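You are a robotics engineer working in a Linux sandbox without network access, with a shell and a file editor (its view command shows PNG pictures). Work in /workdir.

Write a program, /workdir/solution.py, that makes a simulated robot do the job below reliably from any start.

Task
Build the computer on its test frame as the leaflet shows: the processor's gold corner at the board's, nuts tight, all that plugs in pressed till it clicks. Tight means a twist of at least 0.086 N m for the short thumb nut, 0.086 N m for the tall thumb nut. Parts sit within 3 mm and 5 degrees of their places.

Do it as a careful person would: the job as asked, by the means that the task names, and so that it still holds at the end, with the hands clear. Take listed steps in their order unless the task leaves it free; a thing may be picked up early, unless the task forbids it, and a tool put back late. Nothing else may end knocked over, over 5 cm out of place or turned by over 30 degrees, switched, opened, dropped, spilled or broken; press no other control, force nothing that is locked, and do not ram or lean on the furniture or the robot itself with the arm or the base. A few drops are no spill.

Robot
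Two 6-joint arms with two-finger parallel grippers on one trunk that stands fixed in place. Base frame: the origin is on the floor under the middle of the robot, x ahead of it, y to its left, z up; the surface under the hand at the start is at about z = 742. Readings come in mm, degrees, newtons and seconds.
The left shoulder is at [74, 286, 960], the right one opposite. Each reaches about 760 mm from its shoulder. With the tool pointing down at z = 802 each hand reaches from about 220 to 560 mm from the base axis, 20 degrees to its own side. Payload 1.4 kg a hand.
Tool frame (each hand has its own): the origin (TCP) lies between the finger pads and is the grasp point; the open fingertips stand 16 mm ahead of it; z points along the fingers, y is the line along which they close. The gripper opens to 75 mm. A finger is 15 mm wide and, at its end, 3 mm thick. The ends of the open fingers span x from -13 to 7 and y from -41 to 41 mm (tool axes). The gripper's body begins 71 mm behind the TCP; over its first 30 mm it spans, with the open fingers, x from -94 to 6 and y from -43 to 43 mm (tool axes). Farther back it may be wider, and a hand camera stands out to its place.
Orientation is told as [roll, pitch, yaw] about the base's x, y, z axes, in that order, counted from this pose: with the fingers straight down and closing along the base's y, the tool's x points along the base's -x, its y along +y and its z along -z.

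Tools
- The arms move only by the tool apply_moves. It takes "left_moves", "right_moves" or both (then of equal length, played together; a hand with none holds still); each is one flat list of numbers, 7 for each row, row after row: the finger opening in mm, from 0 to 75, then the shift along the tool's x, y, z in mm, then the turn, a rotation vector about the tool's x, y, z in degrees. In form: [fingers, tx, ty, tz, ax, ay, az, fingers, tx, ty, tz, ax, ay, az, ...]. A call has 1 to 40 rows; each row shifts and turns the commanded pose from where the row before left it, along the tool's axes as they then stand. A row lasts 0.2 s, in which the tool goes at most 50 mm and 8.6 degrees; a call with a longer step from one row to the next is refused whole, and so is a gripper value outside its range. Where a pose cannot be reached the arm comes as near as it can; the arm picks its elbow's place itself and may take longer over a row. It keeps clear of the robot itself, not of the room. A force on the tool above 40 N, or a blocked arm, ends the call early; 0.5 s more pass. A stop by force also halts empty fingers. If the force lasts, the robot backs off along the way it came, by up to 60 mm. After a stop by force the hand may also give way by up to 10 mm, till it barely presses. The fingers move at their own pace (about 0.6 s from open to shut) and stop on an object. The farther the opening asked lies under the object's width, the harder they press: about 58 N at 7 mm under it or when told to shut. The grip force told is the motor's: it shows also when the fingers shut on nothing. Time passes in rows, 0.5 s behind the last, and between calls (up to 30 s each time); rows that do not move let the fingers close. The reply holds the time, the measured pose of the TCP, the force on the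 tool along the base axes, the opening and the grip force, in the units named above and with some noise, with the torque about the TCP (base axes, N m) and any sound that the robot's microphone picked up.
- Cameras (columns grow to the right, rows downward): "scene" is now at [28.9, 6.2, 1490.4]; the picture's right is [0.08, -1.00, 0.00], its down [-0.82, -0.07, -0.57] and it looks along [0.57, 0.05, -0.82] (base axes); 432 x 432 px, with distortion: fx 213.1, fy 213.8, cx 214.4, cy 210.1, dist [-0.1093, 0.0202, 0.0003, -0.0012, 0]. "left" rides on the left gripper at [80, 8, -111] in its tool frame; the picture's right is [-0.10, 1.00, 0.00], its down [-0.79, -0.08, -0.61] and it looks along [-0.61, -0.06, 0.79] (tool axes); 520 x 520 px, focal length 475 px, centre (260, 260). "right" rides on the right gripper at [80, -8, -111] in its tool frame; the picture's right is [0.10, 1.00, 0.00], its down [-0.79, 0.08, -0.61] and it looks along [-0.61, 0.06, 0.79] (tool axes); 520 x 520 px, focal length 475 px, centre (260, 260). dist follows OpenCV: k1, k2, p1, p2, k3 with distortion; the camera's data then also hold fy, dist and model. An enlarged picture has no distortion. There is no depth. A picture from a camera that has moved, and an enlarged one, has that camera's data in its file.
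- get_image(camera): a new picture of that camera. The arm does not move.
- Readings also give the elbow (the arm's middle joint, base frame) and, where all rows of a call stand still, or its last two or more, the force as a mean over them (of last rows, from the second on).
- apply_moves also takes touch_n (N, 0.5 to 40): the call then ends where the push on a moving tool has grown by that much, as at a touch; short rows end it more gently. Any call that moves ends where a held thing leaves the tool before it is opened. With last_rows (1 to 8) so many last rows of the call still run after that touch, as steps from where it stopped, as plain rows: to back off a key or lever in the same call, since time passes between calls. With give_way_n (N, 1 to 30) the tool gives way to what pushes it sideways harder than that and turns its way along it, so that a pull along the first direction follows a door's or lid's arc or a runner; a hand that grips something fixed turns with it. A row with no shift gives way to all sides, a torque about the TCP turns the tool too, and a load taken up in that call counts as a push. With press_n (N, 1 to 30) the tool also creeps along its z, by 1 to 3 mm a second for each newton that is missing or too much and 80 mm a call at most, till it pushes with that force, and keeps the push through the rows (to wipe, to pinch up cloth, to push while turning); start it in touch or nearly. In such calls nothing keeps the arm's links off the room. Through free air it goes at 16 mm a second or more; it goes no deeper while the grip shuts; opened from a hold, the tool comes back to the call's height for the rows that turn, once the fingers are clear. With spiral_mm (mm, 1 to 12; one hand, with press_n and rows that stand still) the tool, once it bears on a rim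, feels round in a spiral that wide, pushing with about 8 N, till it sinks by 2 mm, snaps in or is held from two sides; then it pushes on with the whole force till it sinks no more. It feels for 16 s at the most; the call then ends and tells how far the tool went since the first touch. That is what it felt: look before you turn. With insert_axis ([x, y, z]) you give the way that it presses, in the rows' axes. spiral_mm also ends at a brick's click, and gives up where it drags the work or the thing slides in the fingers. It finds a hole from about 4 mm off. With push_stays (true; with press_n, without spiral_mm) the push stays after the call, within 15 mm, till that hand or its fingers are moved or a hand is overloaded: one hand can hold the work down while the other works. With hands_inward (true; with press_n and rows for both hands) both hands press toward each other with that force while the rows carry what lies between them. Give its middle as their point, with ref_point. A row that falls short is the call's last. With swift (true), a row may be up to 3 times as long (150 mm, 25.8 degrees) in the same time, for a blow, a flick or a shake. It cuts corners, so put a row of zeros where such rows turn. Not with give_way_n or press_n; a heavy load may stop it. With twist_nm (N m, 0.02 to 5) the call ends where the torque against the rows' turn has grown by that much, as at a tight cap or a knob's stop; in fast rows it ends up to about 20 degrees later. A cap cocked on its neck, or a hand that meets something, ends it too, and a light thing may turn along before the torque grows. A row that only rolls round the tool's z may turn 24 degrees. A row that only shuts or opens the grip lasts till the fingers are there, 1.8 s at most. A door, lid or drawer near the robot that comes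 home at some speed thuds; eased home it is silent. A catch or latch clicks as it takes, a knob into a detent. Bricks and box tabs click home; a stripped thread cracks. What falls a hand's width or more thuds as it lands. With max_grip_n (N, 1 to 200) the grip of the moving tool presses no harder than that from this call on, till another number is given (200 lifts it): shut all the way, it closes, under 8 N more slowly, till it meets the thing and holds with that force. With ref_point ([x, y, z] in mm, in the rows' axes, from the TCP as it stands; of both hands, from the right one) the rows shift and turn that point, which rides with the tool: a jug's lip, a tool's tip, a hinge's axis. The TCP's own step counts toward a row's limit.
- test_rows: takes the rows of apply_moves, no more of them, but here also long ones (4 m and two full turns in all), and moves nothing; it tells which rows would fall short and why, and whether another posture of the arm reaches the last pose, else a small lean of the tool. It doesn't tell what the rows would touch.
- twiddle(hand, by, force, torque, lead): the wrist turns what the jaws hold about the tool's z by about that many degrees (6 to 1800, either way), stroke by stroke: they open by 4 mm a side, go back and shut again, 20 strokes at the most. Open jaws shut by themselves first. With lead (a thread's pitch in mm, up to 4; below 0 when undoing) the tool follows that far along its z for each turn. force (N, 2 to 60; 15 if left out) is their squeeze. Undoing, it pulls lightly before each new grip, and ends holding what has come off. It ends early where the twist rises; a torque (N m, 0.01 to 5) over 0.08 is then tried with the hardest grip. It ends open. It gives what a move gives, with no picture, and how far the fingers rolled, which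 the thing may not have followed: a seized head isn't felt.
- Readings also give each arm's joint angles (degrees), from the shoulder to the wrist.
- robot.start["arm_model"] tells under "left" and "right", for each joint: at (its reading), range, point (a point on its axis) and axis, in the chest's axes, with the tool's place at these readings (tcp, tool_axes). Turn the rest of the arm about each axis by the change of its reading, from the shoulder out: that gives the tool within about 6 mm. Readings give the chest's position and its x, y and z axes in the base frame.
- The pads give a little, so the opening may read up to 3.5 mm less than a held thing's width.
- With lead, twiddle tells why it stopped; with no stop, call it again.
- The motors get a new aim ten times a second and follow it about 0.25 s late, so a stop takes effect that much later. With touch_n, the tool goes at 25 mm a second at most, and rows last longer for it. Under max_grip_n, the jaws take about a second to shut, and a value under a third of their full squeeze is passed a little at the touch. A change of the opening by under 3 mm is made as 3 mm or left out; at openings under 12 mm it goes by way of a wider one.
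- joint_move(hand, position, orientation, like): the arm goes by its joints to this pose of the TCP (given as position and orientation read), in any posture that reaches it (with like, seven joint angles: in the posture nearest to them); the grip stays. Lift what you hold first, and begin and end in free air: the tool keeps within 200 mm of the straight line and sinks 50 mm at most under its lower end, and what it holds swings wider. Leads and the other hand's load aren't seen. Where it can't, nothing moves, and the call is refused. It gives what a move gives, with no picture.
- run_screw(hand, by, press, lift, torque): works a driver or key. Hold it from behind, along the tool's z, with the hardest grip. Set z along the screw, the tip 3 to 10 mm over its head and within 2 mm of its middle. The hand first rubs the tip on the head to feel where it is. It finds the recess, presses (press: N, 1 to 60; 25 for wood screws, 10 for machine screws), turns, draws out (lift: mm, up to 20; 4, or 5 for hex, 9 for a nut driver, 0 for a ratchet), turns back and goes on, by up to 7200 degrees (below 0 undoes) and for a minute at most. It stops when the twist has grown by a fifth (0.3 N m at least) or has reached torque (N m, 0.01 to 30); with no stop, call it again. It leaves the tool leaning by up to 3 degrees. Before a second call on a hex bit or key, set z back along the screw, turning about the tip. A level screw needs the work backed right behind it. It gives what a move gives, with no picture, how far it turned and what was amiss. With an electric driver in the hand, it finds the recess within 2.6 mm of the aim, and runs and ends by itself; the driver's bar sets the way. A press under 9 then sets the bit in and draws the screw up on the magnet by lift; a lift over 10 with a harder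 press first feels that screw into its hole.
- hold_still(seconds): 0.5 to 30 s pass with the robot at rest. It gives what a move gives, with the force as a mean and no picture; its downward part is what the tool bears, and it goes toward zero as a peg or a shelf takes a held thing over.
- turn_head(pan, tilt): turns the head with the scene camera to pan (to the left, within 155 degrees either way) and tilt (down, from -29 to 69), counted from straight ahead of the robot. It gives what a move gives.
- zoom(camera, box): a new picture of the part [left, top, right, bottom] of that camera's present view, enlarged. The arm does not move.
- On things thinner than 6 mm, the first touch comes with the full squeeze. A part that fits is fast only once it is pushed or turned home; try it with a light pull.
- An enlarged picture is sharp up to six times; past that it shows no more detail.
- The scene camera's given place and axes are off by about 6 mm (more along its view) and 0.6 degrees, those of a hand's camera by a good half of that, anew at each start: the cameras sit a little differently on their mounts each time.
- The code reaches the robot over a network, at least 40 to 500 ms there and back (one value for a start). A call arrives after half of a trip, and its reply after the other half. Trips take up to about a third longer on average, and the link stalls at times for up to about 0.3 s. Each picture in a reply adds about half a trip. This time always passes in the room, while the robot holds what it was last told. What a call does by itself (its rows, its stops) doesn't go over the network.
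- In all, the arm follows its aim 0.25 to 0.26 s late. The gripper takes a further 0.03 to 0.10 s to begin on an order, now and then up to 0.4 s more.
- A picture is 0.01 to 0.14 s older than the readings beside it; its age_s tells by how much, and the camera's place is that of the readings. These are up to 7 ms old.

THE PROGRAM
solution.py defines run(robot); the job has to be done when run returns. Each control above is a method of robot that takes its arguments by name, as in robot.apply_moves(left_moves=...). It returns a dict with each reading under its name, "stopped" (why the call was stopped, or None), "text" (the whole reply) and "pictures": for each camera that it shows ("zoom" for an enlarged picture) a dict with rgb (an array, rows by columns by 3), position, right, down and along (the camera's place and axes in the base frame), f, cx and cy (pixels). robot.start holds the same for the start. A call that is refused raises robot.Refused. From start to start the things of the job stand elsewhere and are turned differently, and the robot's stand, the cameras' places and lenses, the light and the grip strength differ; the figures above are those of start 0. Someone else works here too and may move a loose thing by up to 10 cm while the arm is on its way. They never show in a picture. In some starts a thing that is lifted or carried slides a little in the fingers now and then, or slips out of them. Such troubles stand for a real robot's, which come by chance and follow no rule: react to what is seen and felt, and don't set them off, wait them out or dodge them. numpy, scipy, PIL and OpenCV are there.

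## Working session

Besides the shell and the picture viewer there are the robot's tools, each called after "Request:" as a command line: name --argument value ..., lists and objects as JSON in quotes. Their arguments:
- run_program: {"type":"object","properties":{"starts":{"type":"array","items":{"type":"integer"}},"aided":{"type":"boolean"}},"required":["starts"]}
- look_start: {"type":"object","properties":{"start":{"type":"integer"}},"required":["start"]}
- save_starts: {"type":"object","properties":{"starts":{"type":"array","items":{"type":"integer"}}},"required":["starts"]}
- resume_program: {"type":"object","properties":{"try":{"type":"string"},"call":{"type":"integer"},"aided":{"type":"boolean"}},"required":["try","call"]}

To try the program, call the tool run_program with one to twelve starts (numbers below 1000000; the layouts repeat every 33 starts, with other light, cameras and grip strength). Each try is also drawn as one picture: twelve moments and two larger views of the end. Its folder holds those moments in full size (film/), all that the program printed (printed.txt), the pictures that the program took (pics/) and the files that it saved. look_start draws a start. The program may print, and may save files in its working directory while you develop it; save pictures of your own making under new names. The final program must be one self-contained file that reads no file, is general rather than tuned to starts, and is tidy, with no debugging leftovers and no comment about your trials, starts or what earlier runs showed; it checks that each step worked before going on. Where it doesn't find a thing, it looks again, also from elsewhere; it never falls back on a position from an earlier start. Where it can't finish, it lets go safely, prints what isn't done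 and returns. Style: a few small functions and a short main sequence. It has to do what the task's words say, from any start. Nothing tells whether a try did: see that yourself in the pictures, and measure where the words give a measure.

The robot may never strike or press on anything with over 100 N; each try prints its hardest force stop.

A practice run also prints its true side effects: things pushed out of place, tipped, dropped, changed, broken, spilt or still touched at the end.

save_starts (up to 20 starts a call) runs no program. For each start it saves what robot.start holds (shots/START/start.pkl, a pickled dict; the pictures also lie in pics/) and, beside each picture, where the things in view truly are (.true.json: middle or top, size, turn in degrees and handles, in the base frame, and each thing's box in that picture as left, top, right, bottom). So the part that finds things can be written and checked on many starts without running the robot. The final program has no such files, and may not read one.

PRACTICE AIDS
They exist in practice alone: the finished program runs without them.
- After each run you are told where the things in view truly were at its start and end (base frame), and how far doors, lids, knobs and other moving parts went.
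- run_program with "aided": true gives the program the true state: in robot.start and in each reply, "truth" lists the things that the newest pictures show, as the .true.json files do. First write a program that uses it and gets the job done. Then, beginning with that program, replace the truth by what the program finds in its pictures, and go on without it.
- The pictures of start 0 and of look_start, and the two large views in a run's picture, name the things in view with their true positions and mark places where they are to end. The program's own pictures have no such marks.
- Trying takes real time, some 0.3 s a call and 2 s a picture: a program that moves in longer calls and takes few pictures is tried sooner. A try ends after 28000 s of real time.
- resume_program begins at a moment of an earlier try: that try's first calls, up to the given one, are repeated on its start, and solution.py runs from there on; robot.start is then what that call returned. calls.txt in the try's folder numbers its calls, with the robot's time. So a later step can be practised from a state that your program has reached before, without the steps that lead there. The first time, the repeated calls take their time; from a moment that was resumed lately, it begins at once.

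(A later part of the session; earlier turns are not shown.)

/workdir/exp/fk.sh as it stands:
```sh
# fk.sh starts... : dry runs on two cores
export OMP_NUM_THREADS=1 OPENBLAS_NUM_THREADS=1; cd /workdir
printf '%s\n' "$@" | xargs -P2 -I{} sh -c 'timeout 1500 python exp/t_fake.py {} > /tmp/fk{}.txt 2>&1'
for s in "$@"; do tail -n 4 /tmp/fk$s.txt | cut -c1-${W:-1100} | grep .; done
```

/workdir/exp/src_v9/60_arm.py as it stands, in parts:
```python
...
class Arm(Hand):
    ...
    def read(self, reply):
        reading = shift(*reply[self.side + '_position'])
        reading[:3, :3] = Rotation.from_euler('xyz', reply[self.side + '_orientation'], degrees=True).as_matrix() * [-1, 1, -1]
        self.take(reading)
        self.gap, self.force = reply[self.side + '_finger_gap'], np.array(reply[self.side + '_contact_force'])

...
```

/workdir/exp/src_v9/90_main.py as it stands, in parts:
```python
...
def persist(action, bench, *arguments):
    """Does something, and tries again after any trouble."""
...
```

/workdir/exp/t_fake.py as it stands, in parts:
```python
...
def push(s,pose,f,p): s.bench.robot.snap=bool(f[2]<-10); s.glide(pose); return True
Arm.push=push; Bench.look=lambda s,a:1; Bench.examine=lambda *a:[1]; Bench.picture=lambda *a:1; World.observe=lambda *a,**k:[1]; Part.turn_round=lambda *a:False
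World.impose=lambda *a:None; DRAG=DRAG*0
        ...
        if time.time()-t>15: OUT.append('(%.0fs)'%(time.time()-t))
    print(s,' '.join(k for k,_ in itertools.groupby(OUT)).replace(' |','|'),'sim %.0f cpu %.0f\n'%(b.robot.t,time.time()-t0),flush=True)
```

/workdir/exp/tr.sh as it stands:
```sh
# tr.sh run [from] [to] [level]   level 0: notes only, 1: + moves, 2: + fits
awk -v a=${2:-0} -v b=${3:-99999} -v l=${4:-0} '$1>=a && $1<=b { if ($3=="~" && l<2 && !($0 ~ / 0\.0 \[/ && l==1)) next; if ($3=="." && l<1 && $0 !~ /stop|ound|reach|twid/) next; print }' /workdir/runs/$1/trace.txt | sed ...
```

```bash
cd /workdir; python - <<'EOF'
s=open('exp/t_fake.py').read()
s=s.replace("Bench.examine=lambda *a:[1];","Bench.examine=lambda s,arms,*a:[__import__('types').SimpleNamespace(camera=arms[0].camera)];")
s=s.replace("    print(s,' '.join(","    persist(check_supply,b)\n    print(s,' '.join(")
open('exp/t_fake.py','w').write(s)
EOF
W=1200 bash exp/fk.sh 8 15
```

```text
8 H[-26. -54.]|0 l10=4|1 l35=4 T3|2 l1r91=8 T2|3 l10=4|4 l52=9 r5=2 (33s)|5 l5=1|6 l25=2|7 r5=1|8 r5=1|9 r0=1|10 l10r110=5 T3|11 l4r86=5 T2|12 r0=1|13 r5=1|14 r25=2|15 r30=2|16 r30=2|17 l55=12 l0r95=6 (19s)|18 r35=2|19 r40=4 sim 1615 cpu 149
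15 aside(cooler fan) H[-74. -90.]|0 l5=6|1 l8r90=8 T3|2 l0=8 l35=4 T2 (17s)|3 l0=3|4 l7r98=8|5 l5=1|6 l15=1|7 r5=1|8 r10=2|9 r5=1|10 l12r98=5 T3|11 l35=4 T3|12 r5=1|13 r5=1|14 r40=2|15 r35=2|16 r30=2|17 l55=12 l0r125=5|18 r30=2|19 r60l40=9 sim 1678 cpu 135
```

Request:
run_program --starts '[16,15,17,4]' --aided true

```text
start 16: the program ran to its end; ended at 2286 s after 1229 calls; force stops 0; side effects: none; picture: runs/031_start16/film.png
truly, at the start (base frame, mm): test frame middle [435.0, 15.0, 758.0], turned 160.0 degrees; main board middle [510.0, 302.0, 779.0], turned -90.0 degrees; processor middle [280.0, 247.0, 758.0], turned 0.0 degrees; finned cooler middle [283.0, -257.0, 765.0], turned -106.0 degrees; power supply middle [440.0, -354.0, 788.0], turned -90.0 degrees; short thumb nut middle [231.0, 356.0, 750.0], turned 99.0 degrees; tall thumb nut middle [422.0, 425.0, 748.0], turned 44.0 degrees; memory module middle [425.0, -192.0, 766.0], turned -90.0 degrees; solid state drive middle [570.0, -193.0, 798.0], turned -90.0 degrees; aerial middle [585.0, -298.0, 802.0], turned -90.0 degrees; short thumb nut middle [234.0, 310.0, 750.0], turned 126.0 degrees; tall thumb nut middle [377.0, 287.0, 754.0], turned -168.0 degrees; memory module middle [425.0, -234.0, 766.0], turned -90.0 degrees; solid state drive middle [570.0, -238.0, 798.0], turned -90.0 degrees; aerial middle [585.0, -353.0, 802.0], turned -90.0 degrees; graphics card middle [425.0, -281.0, 782.0], turned -90.0 degrees
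truly, at the end (base frame, mm): test frame middle [395.0, -6.0, 758.0], turned 159.0 degrees; main board middle [429.0, -25.0, 779.0], turned 159.0 degrees; finned cooler middle [422.0, -10.0, 789.0], turned 158.0 degrees; power supply middle [274.0, 35.0, 790.0], turned -21.0 degrees; short thumb nut middle [473.0, -122.0, 774.0], turned -34.0 degrees; tall thumb nut middle [439.0, 33.0, 795.0], turned 37.0 degrees; memory module middle [477.0, -30.0, 783.0], turned -21.0 degrees; solid state drive middle [307.0, -22.0, 800.0], turned -21.0 degrees; aerial middle [494.0, -151.0, 816.0], turned -67.0 degrees; tall thumb nut middle [406.0, -51.0, 795.0], turned 123.0 degrees; memory module middle [366.0, 13.0, 783.0], turned -21.0 degrees; solid state drive middle [337.0, 56.0, 800.0], turned -21.0 degrees; aerial middle [226.0, -48.0, 816.0], turned 38.0 degrees; graphics card middle [511.0, -48.0, 799.0], turned 159.0 degrees; cooler fan middle [422.0, -10.0, 807.0], turned 69.0 degrees; boot stick middle [336.0, 121.0, 775.0], turned -20.0 degrees

start 15: the program ran to its end; ended at 2682 s after 1386 calls; force stops 0; side effects: none; picture: runs/031_start15/film.png
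truly, at the start (base frame, mm): test frame middle [508.0, 56.0, 758.0], turned -8.0 degrees; main board middle [584.0, 315.0, 779.0], turned -90.0 degrees; processor middle [354.0, 259.0, 758.0], turned 0.0 degrees; finned cooler middle [337.0, -238.0, 765.0], turned 0.0 degrees; power supply middle [496.0, -360.0, 788.0], turned -81.0 degrees; short thumb nut middle [281.0, 331.0, 750.0], turned 169.0 degrees; tall thumb nut middle [433.0, 385.0, 755.0], turned 97.0 degrees; memory module middle [475.0, -192.0, 766.0], turned -90.0 degrees; solid state drive middle [620.0, -193.0, 798.0], turned -90.0 degrees; aerial middle [635.0, -298.0, 802.0], turned -90.0 degrees; short thumb nut middle [377.0, 308.0, 756.0], turned -96.0 degrees; tall thumb nut middle [451.0, 310.0, 755.0], turned 136.0 degrees; memory module middle [475.0, -234.0, 766.0], turned -90.0 degrees; solid state drive middle [620.0, -238.0, 798.0], turned -90.0 degrees; graphics card middle [475.0, -281.0, 782.0], turned -90.0 degrees; cooler fan middle [288.0, -97.0, 749.0], turned 78.0 degrees
truly, at the end (base frame, mm): test frame middle [424.0, -46.0, 758.0], turned 1.0 degrees; main board middle [383.0, -41.0, 779.0], turned 1.0 degrees; finned cooler middle [395.0, -54.0, 789.0], turned 1.0 degrees; power supply middle [550.0, -39.0, 790.0], turned 1.0 degrees; short thumb nut middle [431.0, -118.0, 774.0], turned 140.0 degrees; tall thumb nut middle [397.0, -98.0, 795.0], turned -178.0 degrees; memory module middle [338.0, -54.0, 783.0], turned 1.0 degrees; solid state drive middle [499.0, 2.0, 800.0], turned 1.0 degrees; aerial middle [277.0, 51.0, 816.0], turned 46.0 degrees; tall thumb nut middle [395.0, -8.0, 795.0], turned -7.0 degrees; memory module middle [456.0, -52.0, 783.0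], turned 1.0 degrees; solid state drive middle [501.0, -82.0, 800.0], turned 1.0 degrees; aerial middle [564.0, 56.0, 816.0], turned -134.0 degrees; graphics card middle [299.0, -51.0, 799.0], turned 1.0 degrees; cooler fan middle [395.0, -54.0, 807.0], turned 92.0 degrees; boot stick middle [526.0, -142.0, 775.0], turned -178.0 degrees

start 17: the program ran to its end; ended at 2713 s after 1342 calls; force stops 0; side effects: none; picture: runs/031_start17/film.png
truly, at the start (base frame, mm): test frame middle [570.0, 65.0, 758.0], turned -92.0 degrees; main board middle [610.0, 352.0, 779.0], turned -90.0 degrees; processor middle [380.0, 297.0, 758.0], turned 0.0 degrees; finned cooler middle [385.0, -304.0, 765.0], turned 86.0 degrees; power supply middle [540.0, -304.0, 788.0], turned -90.0 degrees; short thumb nut middle [327.0, 467.0, 750.0], turned -71.0 degrees; tall thumb nut middle [468.0, 457.0, 752.0], turned 90.0 degrees; memory module middle [525.0, -142.0, 766.0], turned -90.0 degrees; solid state drive middle [670.0, -143.0, 798.0], turned -90.0 degrees; aerial middle [685.0, -248.0, 802.0], turned -90.0 degrees; tall thumb nut middle [493.0, 353.0, 754.0], turned 100.0 degrees; memory module middle [525.0, -184.0, 766.0], turned -90.0 degrees; solid state drive middle [670.0, -188.0, 798.0], turned -90.0 degrees; aerial middle [685.0, -303.0, 802.0], turned -90.0 degrees; graphics card middle [525.0, -231.0, 782.0], turned -90.0 degrees; cooler fan middle [378.0, -23.0, 749.0], turned -136.0 degrees
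truly, at the end (base frame, mm): test frame middle [428.0, 89.0, 758.0], turned -90.0 degrees; main board middle [432.0, 129.0, 779.0], turned -90.0 degrees; finned cooler middle [419.0, 117.0, 789.0], turned 90.0 degrees; power supply middle [432.0, -38.0, 790.0], turned -90.0 degrees; tall thumb nut middle [375.0, 117.0, 795.0], turned -29.0 degrees; memory module middle [420.0, 175.0, 783.0], turned -90.0 degrees; solid state drive middle [475.0, 13.0, 800.0], turned -90.0 degrees; aerial middle [528.0, 234.0, 816.0], turned -43.0 degrees; tall thumb nut middle [465.0, 117.0, 795.0], turned 71.0 degrees; memory module middle [420.0, 57.0, 783.0], turned -90.0 degrees; solid state drive middle [391.0, 13.0, 800.0], turned -90.0 degrees; aerial middle [528.0, -53.0, 816.0], turned -1.0 degrees; graphics card middle [424.0, 214.0, 799.0], turned -90.0 degrees; cooler fan middle [419.0, 117.0, 807.0], turned -90.0 degrees; wireless card middle [472.0, 151.0, 779.0], turned 90.0 degrees; beeper middle [474.0, 83.0, 774.0], turned 31.0 degrees

start 4: the program ran to its end; ended at 2064 s after 1090 calls; force stops 0; side effects: none; picture: runs/031_start4/film.png
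truly, at the start (base frame, mm): test frame middle [582.0, 9.0, 758.0], turned -86.0 degrees; main board middle [636.0, 289.0, 779.0], turned -90.0 degrees; processor middle [405.0, 235.0, 758.0], turned 0.0 degrees; finned cooler middle [372.0, -214.0, 765.0], turned 169.0 degrees; power supply middle [561.0, -352.0, 788.0], turned -90.0 degrees; short thumb nut middle [346.0, 404.0, 750.0], turned 168.0 degrees; tall thumb nut middle [511.0, 365.0, 769.0], turned -90.0 degrees; memory module middle [546.0, -190.0, 766.0], turned -90.0 degrees; solid state drive middle [691.0, -190.0, 798.0], turned -90.0 degrees; aerial middle [706.0, -295.0, 802.0], turned -90.0 degrees; short thumb nut middle [322.0, 272.0, 750.0], turned -63.0 degrees; tall thumb nut middle [492.0, 292.0, 755.0], turned -11.0 degrees; memory module middle [546.0, -232.0, 766.0], turned -90.0 degrees; solid state drive middle [691.0, -235.0, 798.0], turned -90.0 degrees; aerial middle [706.0, -350.0, 802.0], turned -90.0 degrees; graphics card middle [546.0, -280.0, 782.0], turned -90.0 degrees
truly, at the end (base frame, mm): test frame middle [429.0, 22.0, 758.0], turned -85.0 degrees; main board middle [429.0, 63.0, 779.0], turned -85.0 degrees; finned cooler middle [418.0, 49.0, 789.0], turned -85.0 degrees; power supply middle [444.0, -104.0, 790.0], turned -85.0 degrees; short thumb nut middle [357.0, 10.0, 774.0], turned -49.0 degrees; tall thumb nut middle [463.0, 54.0, 795.0], turned -4.0 degrees; memory module middle [413.0, 107.0, 783.0], turned -85.0 degrees; solid state drive middle [482.0, -50.0, 800.0], turned -85.0 degrees; aerial middle [515.0, 175.0, 816.0], turned 5.0 degrees; tall thumb nut middle [374.0, 46.0, 795.0], turned -169.0 degrees; memory module middle [424.0, -10.0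, 783.0], turned -85.0 degrees; solid state drive middle [398.0, -57.0, 800.0], turned -85.0 degrees; aerial middle [541.0, -111.0, 816.0], turned -27.0 degrees; graphics card middle [414.0, 146.0, 799.0], turned -85.0 degrees; cooler fan middle [418.0, 49.0, 807.0], turned 95.0 degrees; wireless card middle [467.0, 88.0, 779.0], turned -85.0 degrees
```

```bash
cd /workdir; python exp/sum.py 031_start16 031_start15 031_start17 031_start4 | cut -c1-1500; python exp/slips.py | sed -n '/031_/,$p' | cut -c1-150
```

```text
031_start16 start | 0:main@55 l.. | 1:sn@87 lr... | 2:sn@203 l MISS@237 ll. | 3:proc@371 l. | 4:beep@400 llr.<snap> | 5:wire@473 l..<snap> | 6:coin@505 l...<snap> | 7:memo@560 r.<snap> | 8:memo@590 r.<snap> | 9:finn@622 r. | 10:tn@656 l. | 11:tn@746 l. | 12:cool@878 r.<snap> | 13:grap@915 rllr.<snap> | 14:powe@1010 r. | 15:soli@1049 r..<snap> | 16:soli@1085 r.<snap> | 17:boot@1116 l..<snap> | 18:aeri@1149 r....<snap> | 19:aeri@1192 r.<snap> | 20:chec@1224 | 20:end@1229 

031_start15 start | 0:main@130 l.. | 1:sn@160 l. | 2:sn@249 lr......... NOGO@340 r. | 3:proc@418 l.... | 4:beep@467 rl MISS@576 lr MISS@636 lr.<snap> | 5:wire@702 l.<snap> | 6:coin@730 l..<snap> | 7:memo@761 r.<snap> | 8:memo@793 r.<snap> | 9:finn@825 r. | 10:tn@859 lr. | 11:tn@969 l. | 12:cool@1063 r.<snap> | 13:grap@1097 r.<snap> | 14:powe@1128 r.. | 15:soli@1167 r.<snap> | 16:soli@1200 r.<snap> | 17:boot@1232 llr MISS@1282 lr.<snap> | 18:aeri@1319 r.<snap> | 19:aeri@1349 r.<snap> | 20:chec@1381 | 20:end@1386 

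031_start17 start | 0:main@107 l. | 1:sn@134 ll. | 2:sn@250 l. | 3:proc@337 l.. | 4:beep@366 lr MISS@403 lr.<snap> | 5:wire@439 l.<snap> | 6:coin@466 l........<snap> | 7:memo@536 r..<snap> | 8:memo@577 r.<snap> | 9:finn@607 r. | 10:tn@641 l.... | 11:tn@745 lr.. | 12:cool@859 l..<snap> | 13:grap@905 rlrl..<snap> | 14:powe@1010 r. | 15:soli@1048 r.<snap> | 16:soli@1076 r.<snap> | 17:boot@1107 l.<snap> | 18:aeri@1136 rrl.<snap> | 19:aeri@1212 r......... NOGO@1284 r........<snap> | 20:chec@1337 | 20:end@1342 

031_start4 start | 0:main@82 l. | 1:sn@112 l... | 2:sn@212 lr... | 3:proc@324 l.. | 4:beep@356 lr.<snap>. | 5:wire@407 l.<snap> | 6:coin@435 l.......<snap> | 7:memo@501 r.<snap> | 8:memo@530 r.<snap> | 9:finn@562 r. | 10:tn@597 l. | 11:tn@688 l. | 12:cool@780 r..<snap> | 13:grap@819 r.<snap> | 14:powe@850 r. | 15:soli@888 r..<snap> | 16:soli@919 r.<snap> | 17:boot@950 l.<snap> | 18:aeri@981 rrl.<snap> | 19:aeri@1054 r.<snap> | 20:chec@1084 | 20:end@1090 

031_start15 1386 t2682 S
  slide 303 2 short thumb nut [ 1 -1  4  0 -1  0] after 18s
  slide 1218 16 solid state drive [ 0  0 -4  1  0  0] after 14s
  slide 1274 17 boot stick [-3 -2  3  0  0  0] after 14s
  slide 1307 17 boot stick [ 0  6 -4 -1  0  0] after 24s
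031_start16 1229 t2286 S
  slide 113 1 short thumb nut [-5  0  1  1  0  0] after 17s
  slide 977 13 graphics card [-3  5  1  0  0  0] after 17s
  slide 1172 18 aerial [1 0 8 0 0 0] after 17s
031_start17 1342 t2712 S
  slide 1151 18 aerial [  1   0 -10  -6   0   0] after 9s
  slide 1232 19 aerial [ 0  5  9 -1  1  0] after 18s
  slide 1241 19 aerial [ 0  1  4 -1  0  0] after 28s
  slide 1293 19 aerial [ 0 -4 -8  0  0  0] after 106s
031_start4 1090 t2064 S
  slide 548 8 memory module [2 0 4 0 0 0] after 15s
```

```bash
cd /workdir; W=170 bash exp/tr.sh 031_start15 467 702 2 | head -90
```

```text
467 t925 ~ 466 main board 0.47 [0 0.1 -0.2 0 0.1 0] 0.1s
467 t925 ~ 467 main board 0.39 [0.9 -0.4 0.6 0 0 0] 0.5s
467 t925 ~ 466 processor 0.46 0.47 [0.2 1.1 -1.3 -0.2 0.3 -0.1] 0.2s
467 t925 seated [0.4 0.3 0.1 -0.1 0.3 0]
467 t925 twin 1409 -0.48
467 t925 twin 1363 -0.5
467 t925 twin 1438 -0.49
467 t925 STEP 4 beeper
467 t925 STATE 4
468 t934  l n37 p[152.4 520.7 1001.9] F[1.6 2.1 1.1] g48.6
469 t937  r n11 p[302.5 -220.4 849.1] F[-1.6 -0.8 -0.4] g74.5
470 t937 ~ 470 frame 0.41 [-0.6 -0.6 -1.4 -0.1 0.1 0] 0.4s
470 t937 ~ 470 main board 0.46 [-0.1 0.1 -0.1 0 0 0] 0.1s
470 t937 ~ 470 right tray 0.57 [-0.5 -0.4 0.5 -0.1 0 -0] 0.1s
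472 t944  r n23 p[329 -196.7 841.1] F[-0.9 -1.6 0.1] g74.5
473 t944 ~ 473 right tray 0.92 [-1.2 -1.1 0.4 0 0.1 0.1] 0.1s
475 t956  r n40 p[154.7 -525.2 999.8] F[1 0.1 -1] g74.5
476 t957  r n1 p[154.8 -525.2 999.8] F[0.2 -0.4 -1.1] g74.5
486 t957 ~ 0 left tray 0.61 [0.1 -0.4 -0.1 0 -0.1 -0] 0.1s
486 t957 ~ 0 right tray 0.58 [0 0 0 0 0 -0] 0.1s
486 t957 ~ 0 frame 0.57 [0 -0.1 -0.1 0 0 -0] 0.2s
487 t966  r n20 p[317.5 -212 852.1] F[3.9 1 1.6] g74.5
488 t966 ~ 488 frame 0.46 [-0.4 -1.3 -1.4 -0.1 0.1 -0] 0.2s
488 t966 ~ 488 main board 0.49 [-0.1 0.1 0 0 0 0] 0.1s
488 t966 ~ 488 right tray 0.45 [-0.4 -0.3 0.3 0 0 -0] 0.1s
490 t972  r n23 p[351.6 -190.3 846.5] F[-1 -1.3 0.8] g74.5
491 t972 ~ 491 frame 0.52 [-0.5 -1.8 1.3 0 0 0] 0.1s
491 t972 ~ 491 right tray 0.74 [-0.4 0.8 -0.9 0 0.1 0.1] 0.0s
493 t981  r n18 p[336.5 -218.1 850.3] F[1.2 1.2 -0.5] g74.5
494 t981 ~ 494 frame 0.40 [0.9 -1 -0.5 0 0 -0.1] 0.4s
494 t981 ~ 494 main board 0.41 [0 0 0 0 0 0] 0.3s
494 t981 ~ 494 right tray 0.55 [0 -0.1 0 0 0 0] 0.0s
496 t989  r n31 p[324.4 -190.7 843.1] F[0.5 0.4 0] g74.5
497 t989 ~ 497 right tray 0.41 [-1 0.8 -0.8 -0.2 0.1 -0] 0.5s
499 t998  r n18 p[322.6 -233.4 846.5] F[-1.2 0.2 -0.3] g74.5
500 t998 ~ 500 frame 0.47 [-0.2 -1.3 -0.8 -0.1 0.1 -0.1] 0.2s
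500 t998 ~ 500 main board 0.54 [0 0.1 0 0 0 -0] 0.0s
500 t998 ~ 500 right tray 0.35 [-0.2 -0.1 0.2 -0.1 0 -0] 0.4s
502 t1004  r n25 p[351.5 -219 839.6] F[-0.6 -1 0.1] g74.5
503 t1004 ~ 503 right tray 0.63 [-1.4 -0.1 -0.7 -0.2 0.3 0.3] 0.1s
505 t1015  r n29 p[251.7 -144.6 931.6] F[1.8 0.7 0.5] g74.5
506 t1015 ~ 506 frame 0.49 [-1 0.3 -1 0 0.1 0.1] 0.1s
506 t1015 ~ 506 main board 0.48 [0 0.1 -0.1 0 0 -0] 0.1s
506 t1015 ~ 506 right tray 0.50 [0.1 0.3 -0.3 0.1 0 0] 0.1s
507 t1020  r n14 p[332.8 -248.4 847.9] F[-0.7 1 0.9] g74.5
508 t1020 ~ 508 frame 0.45 [0.9 -1.7 -0.8 -0.1 0 -0.1] 0.1s
508 t1020 ~ 508 main board 0.50 [0.1 0.1 -0.1 0 0 -0] 0.1s
508 t1020 ~ 508 right tray 0.47 [-0.2 -0.3 0.5 -0.1 0 -0] 0.1s
510 t1026  r n21 p[365.5 -230.8 840.1] F[-1.5 0.4 0.5] g74.5
511 t1026 ~ 511 right tray 0.50 [-1.5 -0.3 -0.7 -0.1 0.2 0.2] 0.1s
513 t1036  r n24 p[331.5 -221.8 849.3] F[1.9 0.4 0.5] g74.5
514 t1036 ~ 514 frame 0.48 [0.6 -1.1 -0.5 0 0.1 -0.1] 0.2s
514 t1036 ~ 514 main board 0.51 [0 0.1 0 0 0 0] 0.1s
514 t1036 ~ 514 right tray 0.44 [-0.2 -0.2 0.3 -0.1 0 -0] 0.1s
516 t1042  r n23 p[365.2 -205.5 838.8] F[-2 -2.1 0] g74.5
517 t1042 ~ 517 right tray 0.54 [-0.9 -0.6 0.1 -0.1 0.1 0.2] 0.1s
519 t1051  r n23 p[332.3 -223.5 849.5] F[1.8 1.9 0.3] g74.5
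520 t1051 ~ 520 frame 0.48 [0.4 -0.8 -0.3 0 0.1 -0.1] 0.2s
520 t1051 ~ 520 main board 0.51 [0 0.1 0 0 0 -0] 0.1s
520 t1051 ~ 520 right tray 0.45 [-0.2 -0.2 0.3 -0.1 0 -0] 0.1s
522 t1057  r n23 p[363.1 -208.6 838.8] F[-1.9 -1.1 -0.4] g74.5
523 t1057 ~ 523 right tray 0.56 [-0.8 -0.5 -0.1 -0.1 0.1 0.2] 0.1s
525 t1067  r n23 p[274.8 -365.7 931.8] F[1.1 0.9 1] g74.5
526 t1067 ~ 526 frame 0.45 [1 -0.9 -0.3 0 -0.1 -0.1] 0.1s
526 t1067 ~ 526 main board 0.48 [0 0 0 0 0 -0] 0.1s
526 t1067 ~ 526 right tray 0.45 [-0.2 -0.5 0.6 -0.1 0 0] 0.1s
527 t1074  r n24 p[364.9 -411.3 781.4] F[-0.1 0 0.9] g74.5
528 t1074 ~ 528 right tray 0.91 [-0.8 -0.8 0.2 0 0 -0.1] 0.1s
530 t1082  r n32 p[343 -435.3 766.3] F[0.6 1 2.2] g74.5
531 t1082 ~ 531 frame 0.55 [0.4 -0.5 1.2 0.2 -0.1 -0] 0.1s
531 t1082 ~ 531 main board 0.54 [0 0 0.1 0 0 -0] 0.1s
531 t1082 ~ 531 left tray 0.13! [0 0 0 0 0 0] 0.1s
531 t1082 ~ 531 right tray 0.43 [-0.7 -1.9 -0.3 0.2 0.1 -0.1] 0.1s
533 t1090  r n14 p[352 -295.9 817.2] F[0 0.5 3.7] g74.5
534 t1090 ~ 534 frame 0.52 [0.3 -1.1 -0.5 0 -0.1 -0] 0.1s
534 t1090 ~ 534 right tray 0.54 [0 1.3 -0.6 -0.1 0 0.1] 0.1s
536 t1098  r n35 p[344.5 -264.5 811.3] F[2.8 0.8 1.4] g74.5
537 t1098 ~ 537 right tray 0.54 [-0.2 0.3 -0.2 0.2 0 0] 0.2s
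539 t1106  r n13 p[268.6 -190 811.7] F[1.8 0.5 -1.4] g74.5
540 t1106 ~ 540 main board 0.47 [-1.5 0.8 0.3 0.1 0 0.1] 0.1s
540 t1106 ~ 540 right tray 0.54 [0.1 0.3 -0.3 0.1 0 0.1] 0.1s
542 t1113  r n31 p[292.8 -262.9 849.9] F[2.6 0.8 0.1] g74.5
543 t1113 ~ 543 frame 0.53 [0.3 -1.4 0.1 0.1 0 -0.1] 0.1s
543 t1113 ~ 543 main board 0.49 [0 0.1 0.1 0 0 -0] 0.1s
545 t1124  r n31 p[366.3 -113 890.8] F[-0.8 -0.6 0.5] g74.5
546 t1124 ~ 546 frame 0.52 [-0.5 0.8 -0.6 -0.1 0.1 0] 0.2s
546 t1124 ~ 546 main board 0.53 [0 0 -0.1 0 0 0] 0.1s
546 t1124 ~ 546 right tray 0.47 [0.2 0.1 0 -0.1 0 0] 0.1s
547 t1131  r n23 p[154.8 -522 1000.7] F[0.4 -1.2 -0.3] g74.5
548 t1140  l n40 p[561.1 -41.1 817.9] F[4.9 -4 0.8] g74.9
```

View /workdir/runs/031_start17/film.png

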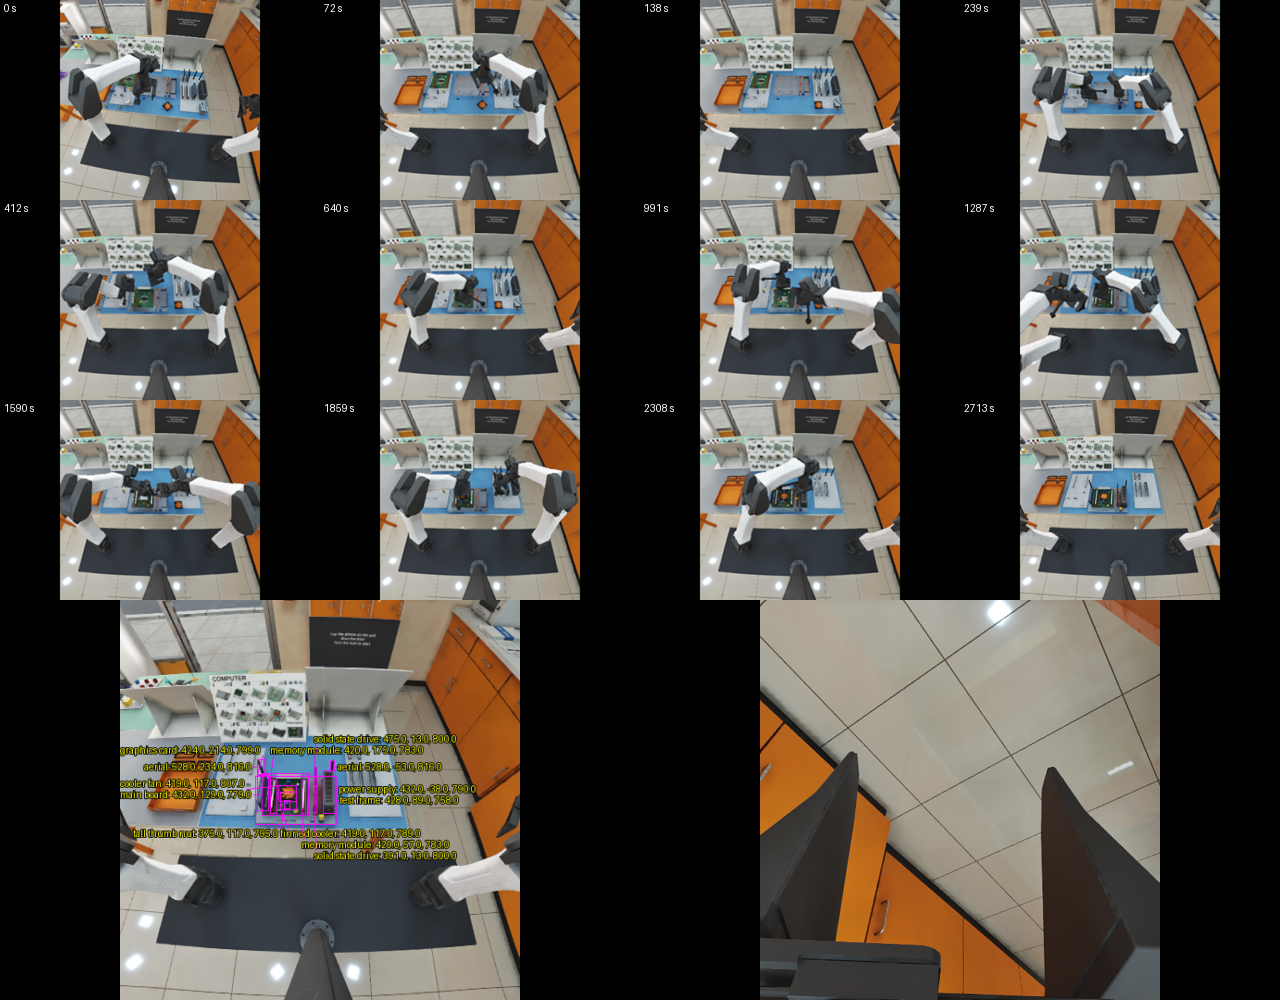

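```bash
cd /workdir; cat exp/tr.sh; W=200 bash exp/tr.sh 031_start15 546 702 2 | grep -v -E "frame|main board|tray" | head -120
```

```text
# tr.sh run [from] [to] [level]   level 0: notes only, 1: + moves, 2: + fits
awk -v a=${2:-0} -v b=${3:-99999} -v l=${4:-0} '$1>=a && $1<=b { if ($3=="~" && l<2 && !($0 ~ / 0\.0 \[/ && l==1)) next; if ($3=="." && l<1 && $0 !~ /stop|ound|reach|twid/) next; print }' /workdir/runs/$1/trace.txt | sed -e "s/ [a-z]* joints allow[^]]*]//g; s/\[ */[/g; s/  */ /g; s/\. / /g; s/\.\]/]/g; s/ \]/]/g; s/-0 /0 /g; s/ apply//; s/np\.[a-z]*64//g" | cut -c1-${W:-200}
547 t1131  r n23 p[154.8 -522 1000.7] F[0.4 -1.2 -0.3] g74.5
548 t1140  l n40 p[561.1 -41.1 817.9] F[4.9 -4 0.8] g74.9
551 t1149  l n40 p[504.8 -72.9 862.3] F[1.7 -1.6 -1.2] g74.9
552 t1150  l n1 p[504.8 -72.9 862.4] F[2.3 -2.4 -0.3] g74.9
555 t1163  l n38 p[150 518.9 1002.7] F[1.7 2.2 2] g74.9
556 t1167  r n17 p[419.4 -301.2 929.5] F[-3.4 0.3 -1] g74.5
558 t1172  r n12 p[516.4 -347.7 893] F[0 1.2 1.4] g74.5
561 t1179  r n28 p[547.6 -338.5 901] F[-3.7 2.2 0.5] g74.5
563 t1179 twin 173 -0.31
563 t1179 ~ 563 beeper 0.34 [-0.5 1.4 -1 0 -0.2 -0.2] 0.2s
563 t1179 way [('right', (12), array([14.1, 0 , -1.5]), 10), ('left', (12), array([0.4, 1.4, 26.2]), 89)] 9.18 [430.9 9 765.9]
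564 t1194  r n40 p[544.6 -335 883] F[-3.1 -0.6 -0.8] g22.8
566 t1194 ~ 566 beeper 0.33 [0.2 0 -0.1 0.3 -0.2 -0.2] 0.1s
566 t1194 twin 151 0.08
567 t1196  r n2 p[548.6 -336.5 860.7] F[-0.5 0.7 0.2] g22.8
568 t1196 ~ 568 beeper 0.33 [0 0.5 0.3 0.3 -0.6 -0.1] 0.1s
569 t1197  r n1 p[545.3 -335.8 856.8] F[3.5 0.9 -0.3] g22.8
570 t1198  r n2 p[545.5 -339.1 846.1] F[5.6 0.7 1.3] g22.8
571 t1198 ~ 571 beeper 0.27 [-0.2 0.1 -0.1 0 -0.1 -0] 0.1s
572 t1199  r n1 p[545.4 -336.3 845] F[-5.8 -0.9 -1.1] g22.8
573 t1200  r n1 p[545.5 -339.6 846.3] F[5.2 1.5 -0.5] g22.8
574 t1201  r n1 p[545.7 -337.3 846.3] F[-2.9 -0.5 -0.5] g22.8
575 t1202  r n4 p[545.7 -337 844.6] F[1.3 -0.4 2.4] g22.8
575 t1202 grasp off [-0.7 0.3 -1.8 -0.1 0.3 0.1]
576 t1203  r n1 p[544 -337.4 844.5] F[-4.2 0.1 0.4] g0.0
576 t1203 TROUBLE the fingers missed the beeper
577 t1204  l n1 p[149.5 518.2 1002.3] F[0.6 0.7 0.3] g74.9
578 t1205  r n1 p[542.6 -338 844.5] F[-2.2 -0.5 1.3] g15.0
579 t1206  r n3 p[545 -337.6 884.6] F[-6.8 -1.2 -3.9] g15.0
580 t1213  r n30 p[153.3 -521 1000.1] F[1.3 -0.5 0.8] g15.0
591 t1222  r n23 p[519.7 -335.8 887.1] F[-3.1 -0.9 -1.4] g74.5
594 t1228  r n24 p[544.7 -372.2 889.3] F[-3.7 2 -0.8] g74.5
597 t1238  r n24 p[503.3 -334.8 891.9] F[2.5 -0.6 0.4] g74.5
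600 t1244  r n24 p[522 -370.5 890.9] F[-2.8 1.6 0.5] g74.5
603 t1255  r n24 p[505.3 -334.7 890.1] F[10.6 -1.1 1] g74.5
606 t1261  r n24 p[522.7 -371.3 890] F[-4.5 1.4 -1.3] g74.5
609 t1272  r n27 p[154.5 -522.2 1000.9] F[1.3 -2.5 0] g74.5
620 t1281  l n21 p[292.3 169.7 815.5] F[0.1 -0.5 1.2] g74.9
623 t1288  l n29 p[314.7 195 807] F[2.7 -1.7 -1.7] g74.9
625 t1288 twin 358 -0.53
625 t1288 ~ 625 beeper 0.65 [0.1 0 0.1 -0.6 0.2 0.4] 0.1s
625 t1288 way [('left', (12), array([14.1, 0 , -1.5]), 9), ('right', (12), array([1.3, 4.7, 23.4]), 86)] 9.18 [430.9 8.9 765.8]
626 t1297  l n15 p[302.5 164.8 797.7] F[-0.8 1.6 0.5] g22.8
628 t1297 ~ 628 beeper 0.57 [-1.6 -0.8 -0.1 0.3 -0.2 -0.4] 0.1s
628 t1297 twin 275 -0.49
629 t1299  l n2 p[301.8 164.4 774.9] F[0.6 0.6 1] g22.8
630 t1299 ~ 630 beeper 0.60 [-0.2 0.1 0.5 0.3 -0.3 -0.2] 0.1s
631 t1300  l n2 p[301.1 164.6 762.4] F[-0.8 1.6 0.7] g22.8
632 t1300 ~ 632 beeper 0.62 [0 0 0.4 0.2 -0.4 0] 0.1s
633 t1301  l n1 p[304.1 163 763.6] F[4.1 -5.3 -3] g22.8
634 t1302  l n1 p[302.9 162.1 763.3] F[1.2 -0.5 -0.8] g22.8
635 t1303  l n1 p[304.6 163.7 764] F[0.9 -1.5 -0.6] g22.8
635 t1303 grasp off [2.5 0.4 0.4 -0.1 -0.3 0.1]
636 t1304  l n1 p[306.3 163.4 769.7] F[-1.2 1.1 2.8] g0.0
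636 t1304 TROUBLE the fingers missed the beeper
637 t1305  l n1 p[306.5 163.3 768.2] F[-0.8 -0.6 1.8] g15.0
638 t1306  r n1 p[154 -521.7 1000.8] F[1 -0.9 0.6] g74.5
639 t1307  l n3 p[307.1 162.2 808.4] F[0.6 -1 -1.9] g15.0
640 t1312  l n24 p[154.9 523 997.3] F[0.9 -0.3 -1.3] g15.0
651 t1321  l n21 p[292.9 172.8 812.9] F[-2.6 0.8 0.5] g74.9
654 t1328  l n28 p[304.5 197.2 809] F[-0.5 -0.5 -1.1] g74.9
656 t1328 twin 544 -0.49
656 t1328 ~ 656 beeper 0.68 [0 0 0.1 -0.4 0.7 0.1] 0.1s
656 t1328 way [('left', (12), array([12.3, 0 , 1]), 1), ('right', (12), array([0.8, -1.3, 27.2]), 89)] 9.82 [430.9 8.9 765.8]
657 t1336  l n9 p[306.5 176.8 800.7] F[-1.2 1 0.6] g23.1
659 t1336 ~ 659 beeper 0.66 [-0.8 0 0.2 0.2 0 -0] 0.1s
659 t1336 twin 357 -0.54
660 t1337  l n2 p[305 176.4 773.9] F[-2.2 1.9 3.3] g23.1
661 t1337 ~ 661 beeper 0.64 [0 0.2 0.1 0 -0.1 -0] 0.1s
662 t1339  l n2 p[304.3 178 760.3] F[-0.2 0.2 2.1] g23.1
663 t1339 ~ 663 beeper 0.56 [-0.1 0.4 0 0 -0.3 -0] 0.1s
664 t1340  l n1 p[304.1 176.1 760.5] F[0.7 -0.4 -0.4] g23.1
665 t1340  l n1 p[304.4 178.1 760.6] F[-0.5 0.6 0.4] g23.1
666 t1341  l n1 p[305.3 175.2 761.7] F[4.3 -0.7 -4] g23.1
666 t1341 grasp off [0 -1.7 0 -0.1 -0.1 -0.1]
667 t1342  l n1 p[305.8 175.3 762.1] F[1.2 -0.5 -0.2] g10.1
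668 t1344  l n4 p[305.8 175.3 806.4] F[0.8 -1.5 -2.5] g10.1
669 t1351  l n31 p[367.7 47.5 914.3] F[-3.2 -0.5 0.9] g10.1
670 t1351 ~ 670 beeper 0.61 [0.2 1 -0.4 -0.5 -0.1 -0.1] 0.2s
671 t1358  r n28 p[352.4 -37.4 1012] F[1.9 0.6 1.3] g23.1
672 t1359  r n4 p[355.1 -0.7 971.1] F[-1.3 -0.6 1.3] g23.1
674 t1359 ~ 673 beeper 0.62 0.61 [-1.5 -1.2 -1.8 -0.5 0.3 0.1] 0.3s
674 t1359 ~ 673 left 0.37 [0 -0.1 0.1 0 -0.1 -0.2] 0.2s
674 t1359 ~ 674 right - [0 0 0 0 0 0] 0.0s
675 t1361  r n2 p[360 10.1 947.2] F[-7.6 -3.8 -1.9] g23.1
677 t1361 ~ 676 beeper 0.61 0.61 [-0.1 -0.1 0.1 -0.1 0.1 0] 0.3s
677 t1361 ~ 676 left 0.45 [-0.2 -0.3 0.3 0 -0.1 0] 0.1s
677 t1361 ~ 677 right 0.46 [-0.4 -0.1 -1.4 -1.1 1.5 0.4] 0.2s
678 t1363  r n2 p[362.5 23.1 928.9] F[-3 -2.9 -0.4] g23.1
680 t1363 ~ 679 beeper 0.56 0.79 [-1.2 0 -1.7 -1.1 1.3 0.5] 0.3s
680 t1363 ~ 679 left 0.52 [0 0.2 -0.1 0 -0.1 0.3] 0.1s
680 t1363 ~ 680 right 0.37 [-0.2 0.1 0 -0.2 -0.5 -0.1] 0.3s
681 t1364  r n1 p[363.2 22.2 927.2] F[-1.5 -1.1 -0.2] g23.1
682 t1365  r n1 p[362.8 22.9 928.5] F[-2.1 -1.8 -0.9] g23.1
682 t1365 pass off [0.4 -0.3 -0.1 0.1 -0.3 0.4]
683 t1366  r n1 p[363.2 22.1 929.1] F[0 -1.8 0.4] g10.1
684 t1367  l n1 p[366.9 46.9 913.7] F[-2.4 1.4 0.6] g22.0
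685 t1369  l n7 p[377.6 127 973.2] F[-4.3 -1.4 0.7] g22.0
686 t1375  l n23 p[154.5 526.8 997.9] F[0.7 -0.2 -0.9] g22.0
687 t1379  r n19 p[432.1 9.1 820.5] F[0 -1 0.8] g10.5
688 t1379 watcher 5.99 [-255.2 148.2 236.5]
689 t1387  l n21 p[279.4 109.9 950.8] F[1.4 0 0.7] g74.9
692 t1387 ~ 691 beeper 0.50 0.59 [0.3 -0.5 0 0.3 0 0] 0.3s
692 t1387 off [0 2.7 27.4 1 -1.1 0.6]
693 t1390  r n2 p[431 7 802.8] F[-7.8 -4.6 0.4] g10.5
695 t1390 ~ 694 beeper 0.51 0.64 [0 -0.1 -0.1 0 0 0] 0.6s
695 t1390 off [-0.5 0.7 9.7 0 0 0.3]
696 t1394  r n6 p[430.7 6 793.8] F[-0.5 -0.2 3.4] g10.5
696 t1394 pecked [-0.9 -1.9 0.2 -0.3 0 -0] [0 0]
698 t1394 ~ 697 beeper 0.45 0.60 [0 0.3 0.2 0.2 0.1 0] 0.2s
698 t1394 off [0 -0.6 0.6 0 0 0.1]
699 t1397  r n4 p[429.4 7.9 791.7] F[-1.1 -1.3 7.6] g10.5 heard: snap
699 t1397 pressed 6 [-2.2 0.8 -2.4] [-1.1 -1.3 7.6]
699 t1397 off [-2.2 0.3 -1.7 -0.1 -0.1 0.3]
700 t1398  r n4 p[429.5 8.5 793.2] F[-2.7 -2.5 2.2] g10.5
701 t1399  r n1 p[428.9 6.8 790.8] F[-0.2 0.1 0.9] g22.4
702 t1401  r n4 p[430.1 6 839.7] F[0.2 -0.1 -2.2] g22.4
702 t1401 STEP 5 wireless card
702 t1401 STATE 5
702 t1401 way [('left', (3.3), array([0 , -1.3, 36.2]), 5)] 0.9 [362.9 5.5 764.5]
```

```bash
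cd /workdir; W=170 bash exp/tr.sh 031_start17 1212 1337 1 | grep -v -E " n[0-9]+ p.*g[0-9.]*$" | head -90
```

```text
1212 t2510 STEP 19 aerial
1212 t2510 STATE 19
1212 t2510 way [('right', (9.5), array([0 , -7.9, 79.4]), 40)] 2.75 [528 -54.5 762.1]
1224 t2533 grasp off [0.9 0.7 -0.5 0 -0.3 -0.1]
1228 t2542 watcher 2.66 [9.3 237.7 296.1]
1232 t2552 off [-1.3 -4.9 35 -1.1 -1.1 0.1]
1235 t2555 off [-1.9 -0.6 13.7 0.1 0.2 0.4]
1239 t2562 pecked [-1.8 3.8 12 1 0.4 -0.3] [0 0]
1241 t2562 off [-3.5 4.7 17.4 0.9 -0.3 -0.3]
1242 t2566 pecked [3.9 -5.4 -0.9 -0.7 -0.4 -0.2] [1.9 -1.8]
1244 t2566 off [3.2 -6 -1.3 -0.5 -0.8 0.2]
1249 t2571 off [-0.2 -3.8 16.6 -0.5 -0.6 0.2]
1253 t2578 pecked [-0.6 -1.4 14.5 -0.5 0.8 -0.2] [0.1 0.3]
1255 t2578 off [1.1 -1.3 17 -0.8 0.3 -0.3]
1258 t2581 off [3.3 5.4 11.3 1.2 -0.8 -0]
1262 t2588 pecked [0.5 5 9.7 0.9 0.3 -0.2] [-0.3 0.4]
1264 t2588 off [-0.4 5.7 10.3 1.2 0 0.2]
1265 t2593 pecked [0.1 6.6 10.8 1.2 1.1 -0.4] [0.2 -1]
1267 t2593 off [-0.1 5.8 10.2 1.2 0.7 -0.4]
1268 t2597 pecked [1 5.7 10.6 1.6 0.3 -0.3] [-0.4 -2.5]
1270 t2597 off [0.8 4.8 10 1.3 0.2 -0.2]
1273 t2600 off [1.1 -1.7 10.4 0.4 -0.3 0.1]
1276 t2605 pecked [0.5 -4.9 9.2 -0.7 0.4 -0.4] [-0.1 -2.5]
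1278 t2605 off [-0.2 -5.3 9.9 -0.7 0.2 -0.3]
1279 t2609 pecked [1 -2.1 9.7 -0.5 0.1 -0.3] [-0.2 0.2]
1281 t2609 off [0.9 -2.7 9.7 -0.5 -0.2 -0.2]
1282 t2613 pecked [1.1 -1 9.3 -0.3 -0.1 -0.3] [-1.1 0.5]
1284 t2613 off [1.3 -1.2 9.7 -0.2 -0.6 -0.2]
1284 t2613 TROUBLE the aerial did not go into its seat
1286 t2618 way [('right', (9.9), array([0.1, -17.1, 68]), 44)] 2.01 [528.3 -53.5 762.5]
1289 t2630 watcher 3.05 [11.7 227 195.5]
1293 t2640 off [3.3 -3.2 16.8 -0.5 0.1 -0.2]
1296 t2643 off [1.3 0.3 12.8 -0.4 -1.3 -0.1]
1299 t2649 pecked [-3.1 0.2 4.5 0 0.5 0.2] [0 0]
1301 t2649 off [-3.9 -0.1 5.4 0 0.4 0.3]
1302 t2653 pecked [-1.5 2.2 5.4 0.2 0.5 0.2] [1.5 0.1]
1304 t2653 off [-2 0.4 5.2 0.1 -0.1 0.4]
1305 t2656 pecked [-1.8 1.7 5.3 0.3 1 0.4] [2.5 -0.4]
1307 t2656 off [-3.5 0.2 5.1 0.2 1.3 0.6]
1310 t2659 off [-2.6 0.1 6.8 0.1 1.4 0.6]
1313 t2665 pecked [2.5 -0.5 7.9 0 -0.1 -0] [2.5 -0]
1315 t2665 off [2.7 -0.6 10.1 0 0 -0.1]
1316 t2669 pecked [1.3 -0.8 10 -0.3 0.1 -0.4] [0.8 -0.1]
1318 t2669 off [1.6 -0.5 10.3 -0.3 -0.2 -0.6]
1319 t2672 pecked [5.1 -5.3 3.6 -1.2 -0.4 -0.2] [0.8 0]
1321 t2672 off [5.5 -5.6 3.4 -0.9 -1 0.1]
1325 t2676 off [-2.9 3.8 14.9 0.6 -0.1 -0.1]
1327 t2680 pecked [-2.8 2.7 9.5 -0.1 0.3 -0.3] [-1.5 2.5]
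1329 t2680 off [-3 2.8 10.1 0 0.1 -0.2]
1330 t2684 pecked [-0.4 1.4 4.6 0.2 0.3 -0] [-0.3 0.3]
1332 t2684 off [-2.1 -0.1 3.4 0.2 1.1 0.1]
1333 t2688 pressed 6 [0.4 0.6 -0.8] [8 0.5 7.5]
1334 t2689  r n4 p[528.5 -65.8 837.3] F[6.5 6.4 8.8] g8.9 heard: snap
1334 t2689 pressed 11 [0.4 -2.1 -3.3] [6.5 6.4 8.8]
1334 t2689 off [0 0.4 0.1 0 1 -0.4]
1337 t2693 STEP 20 check
```

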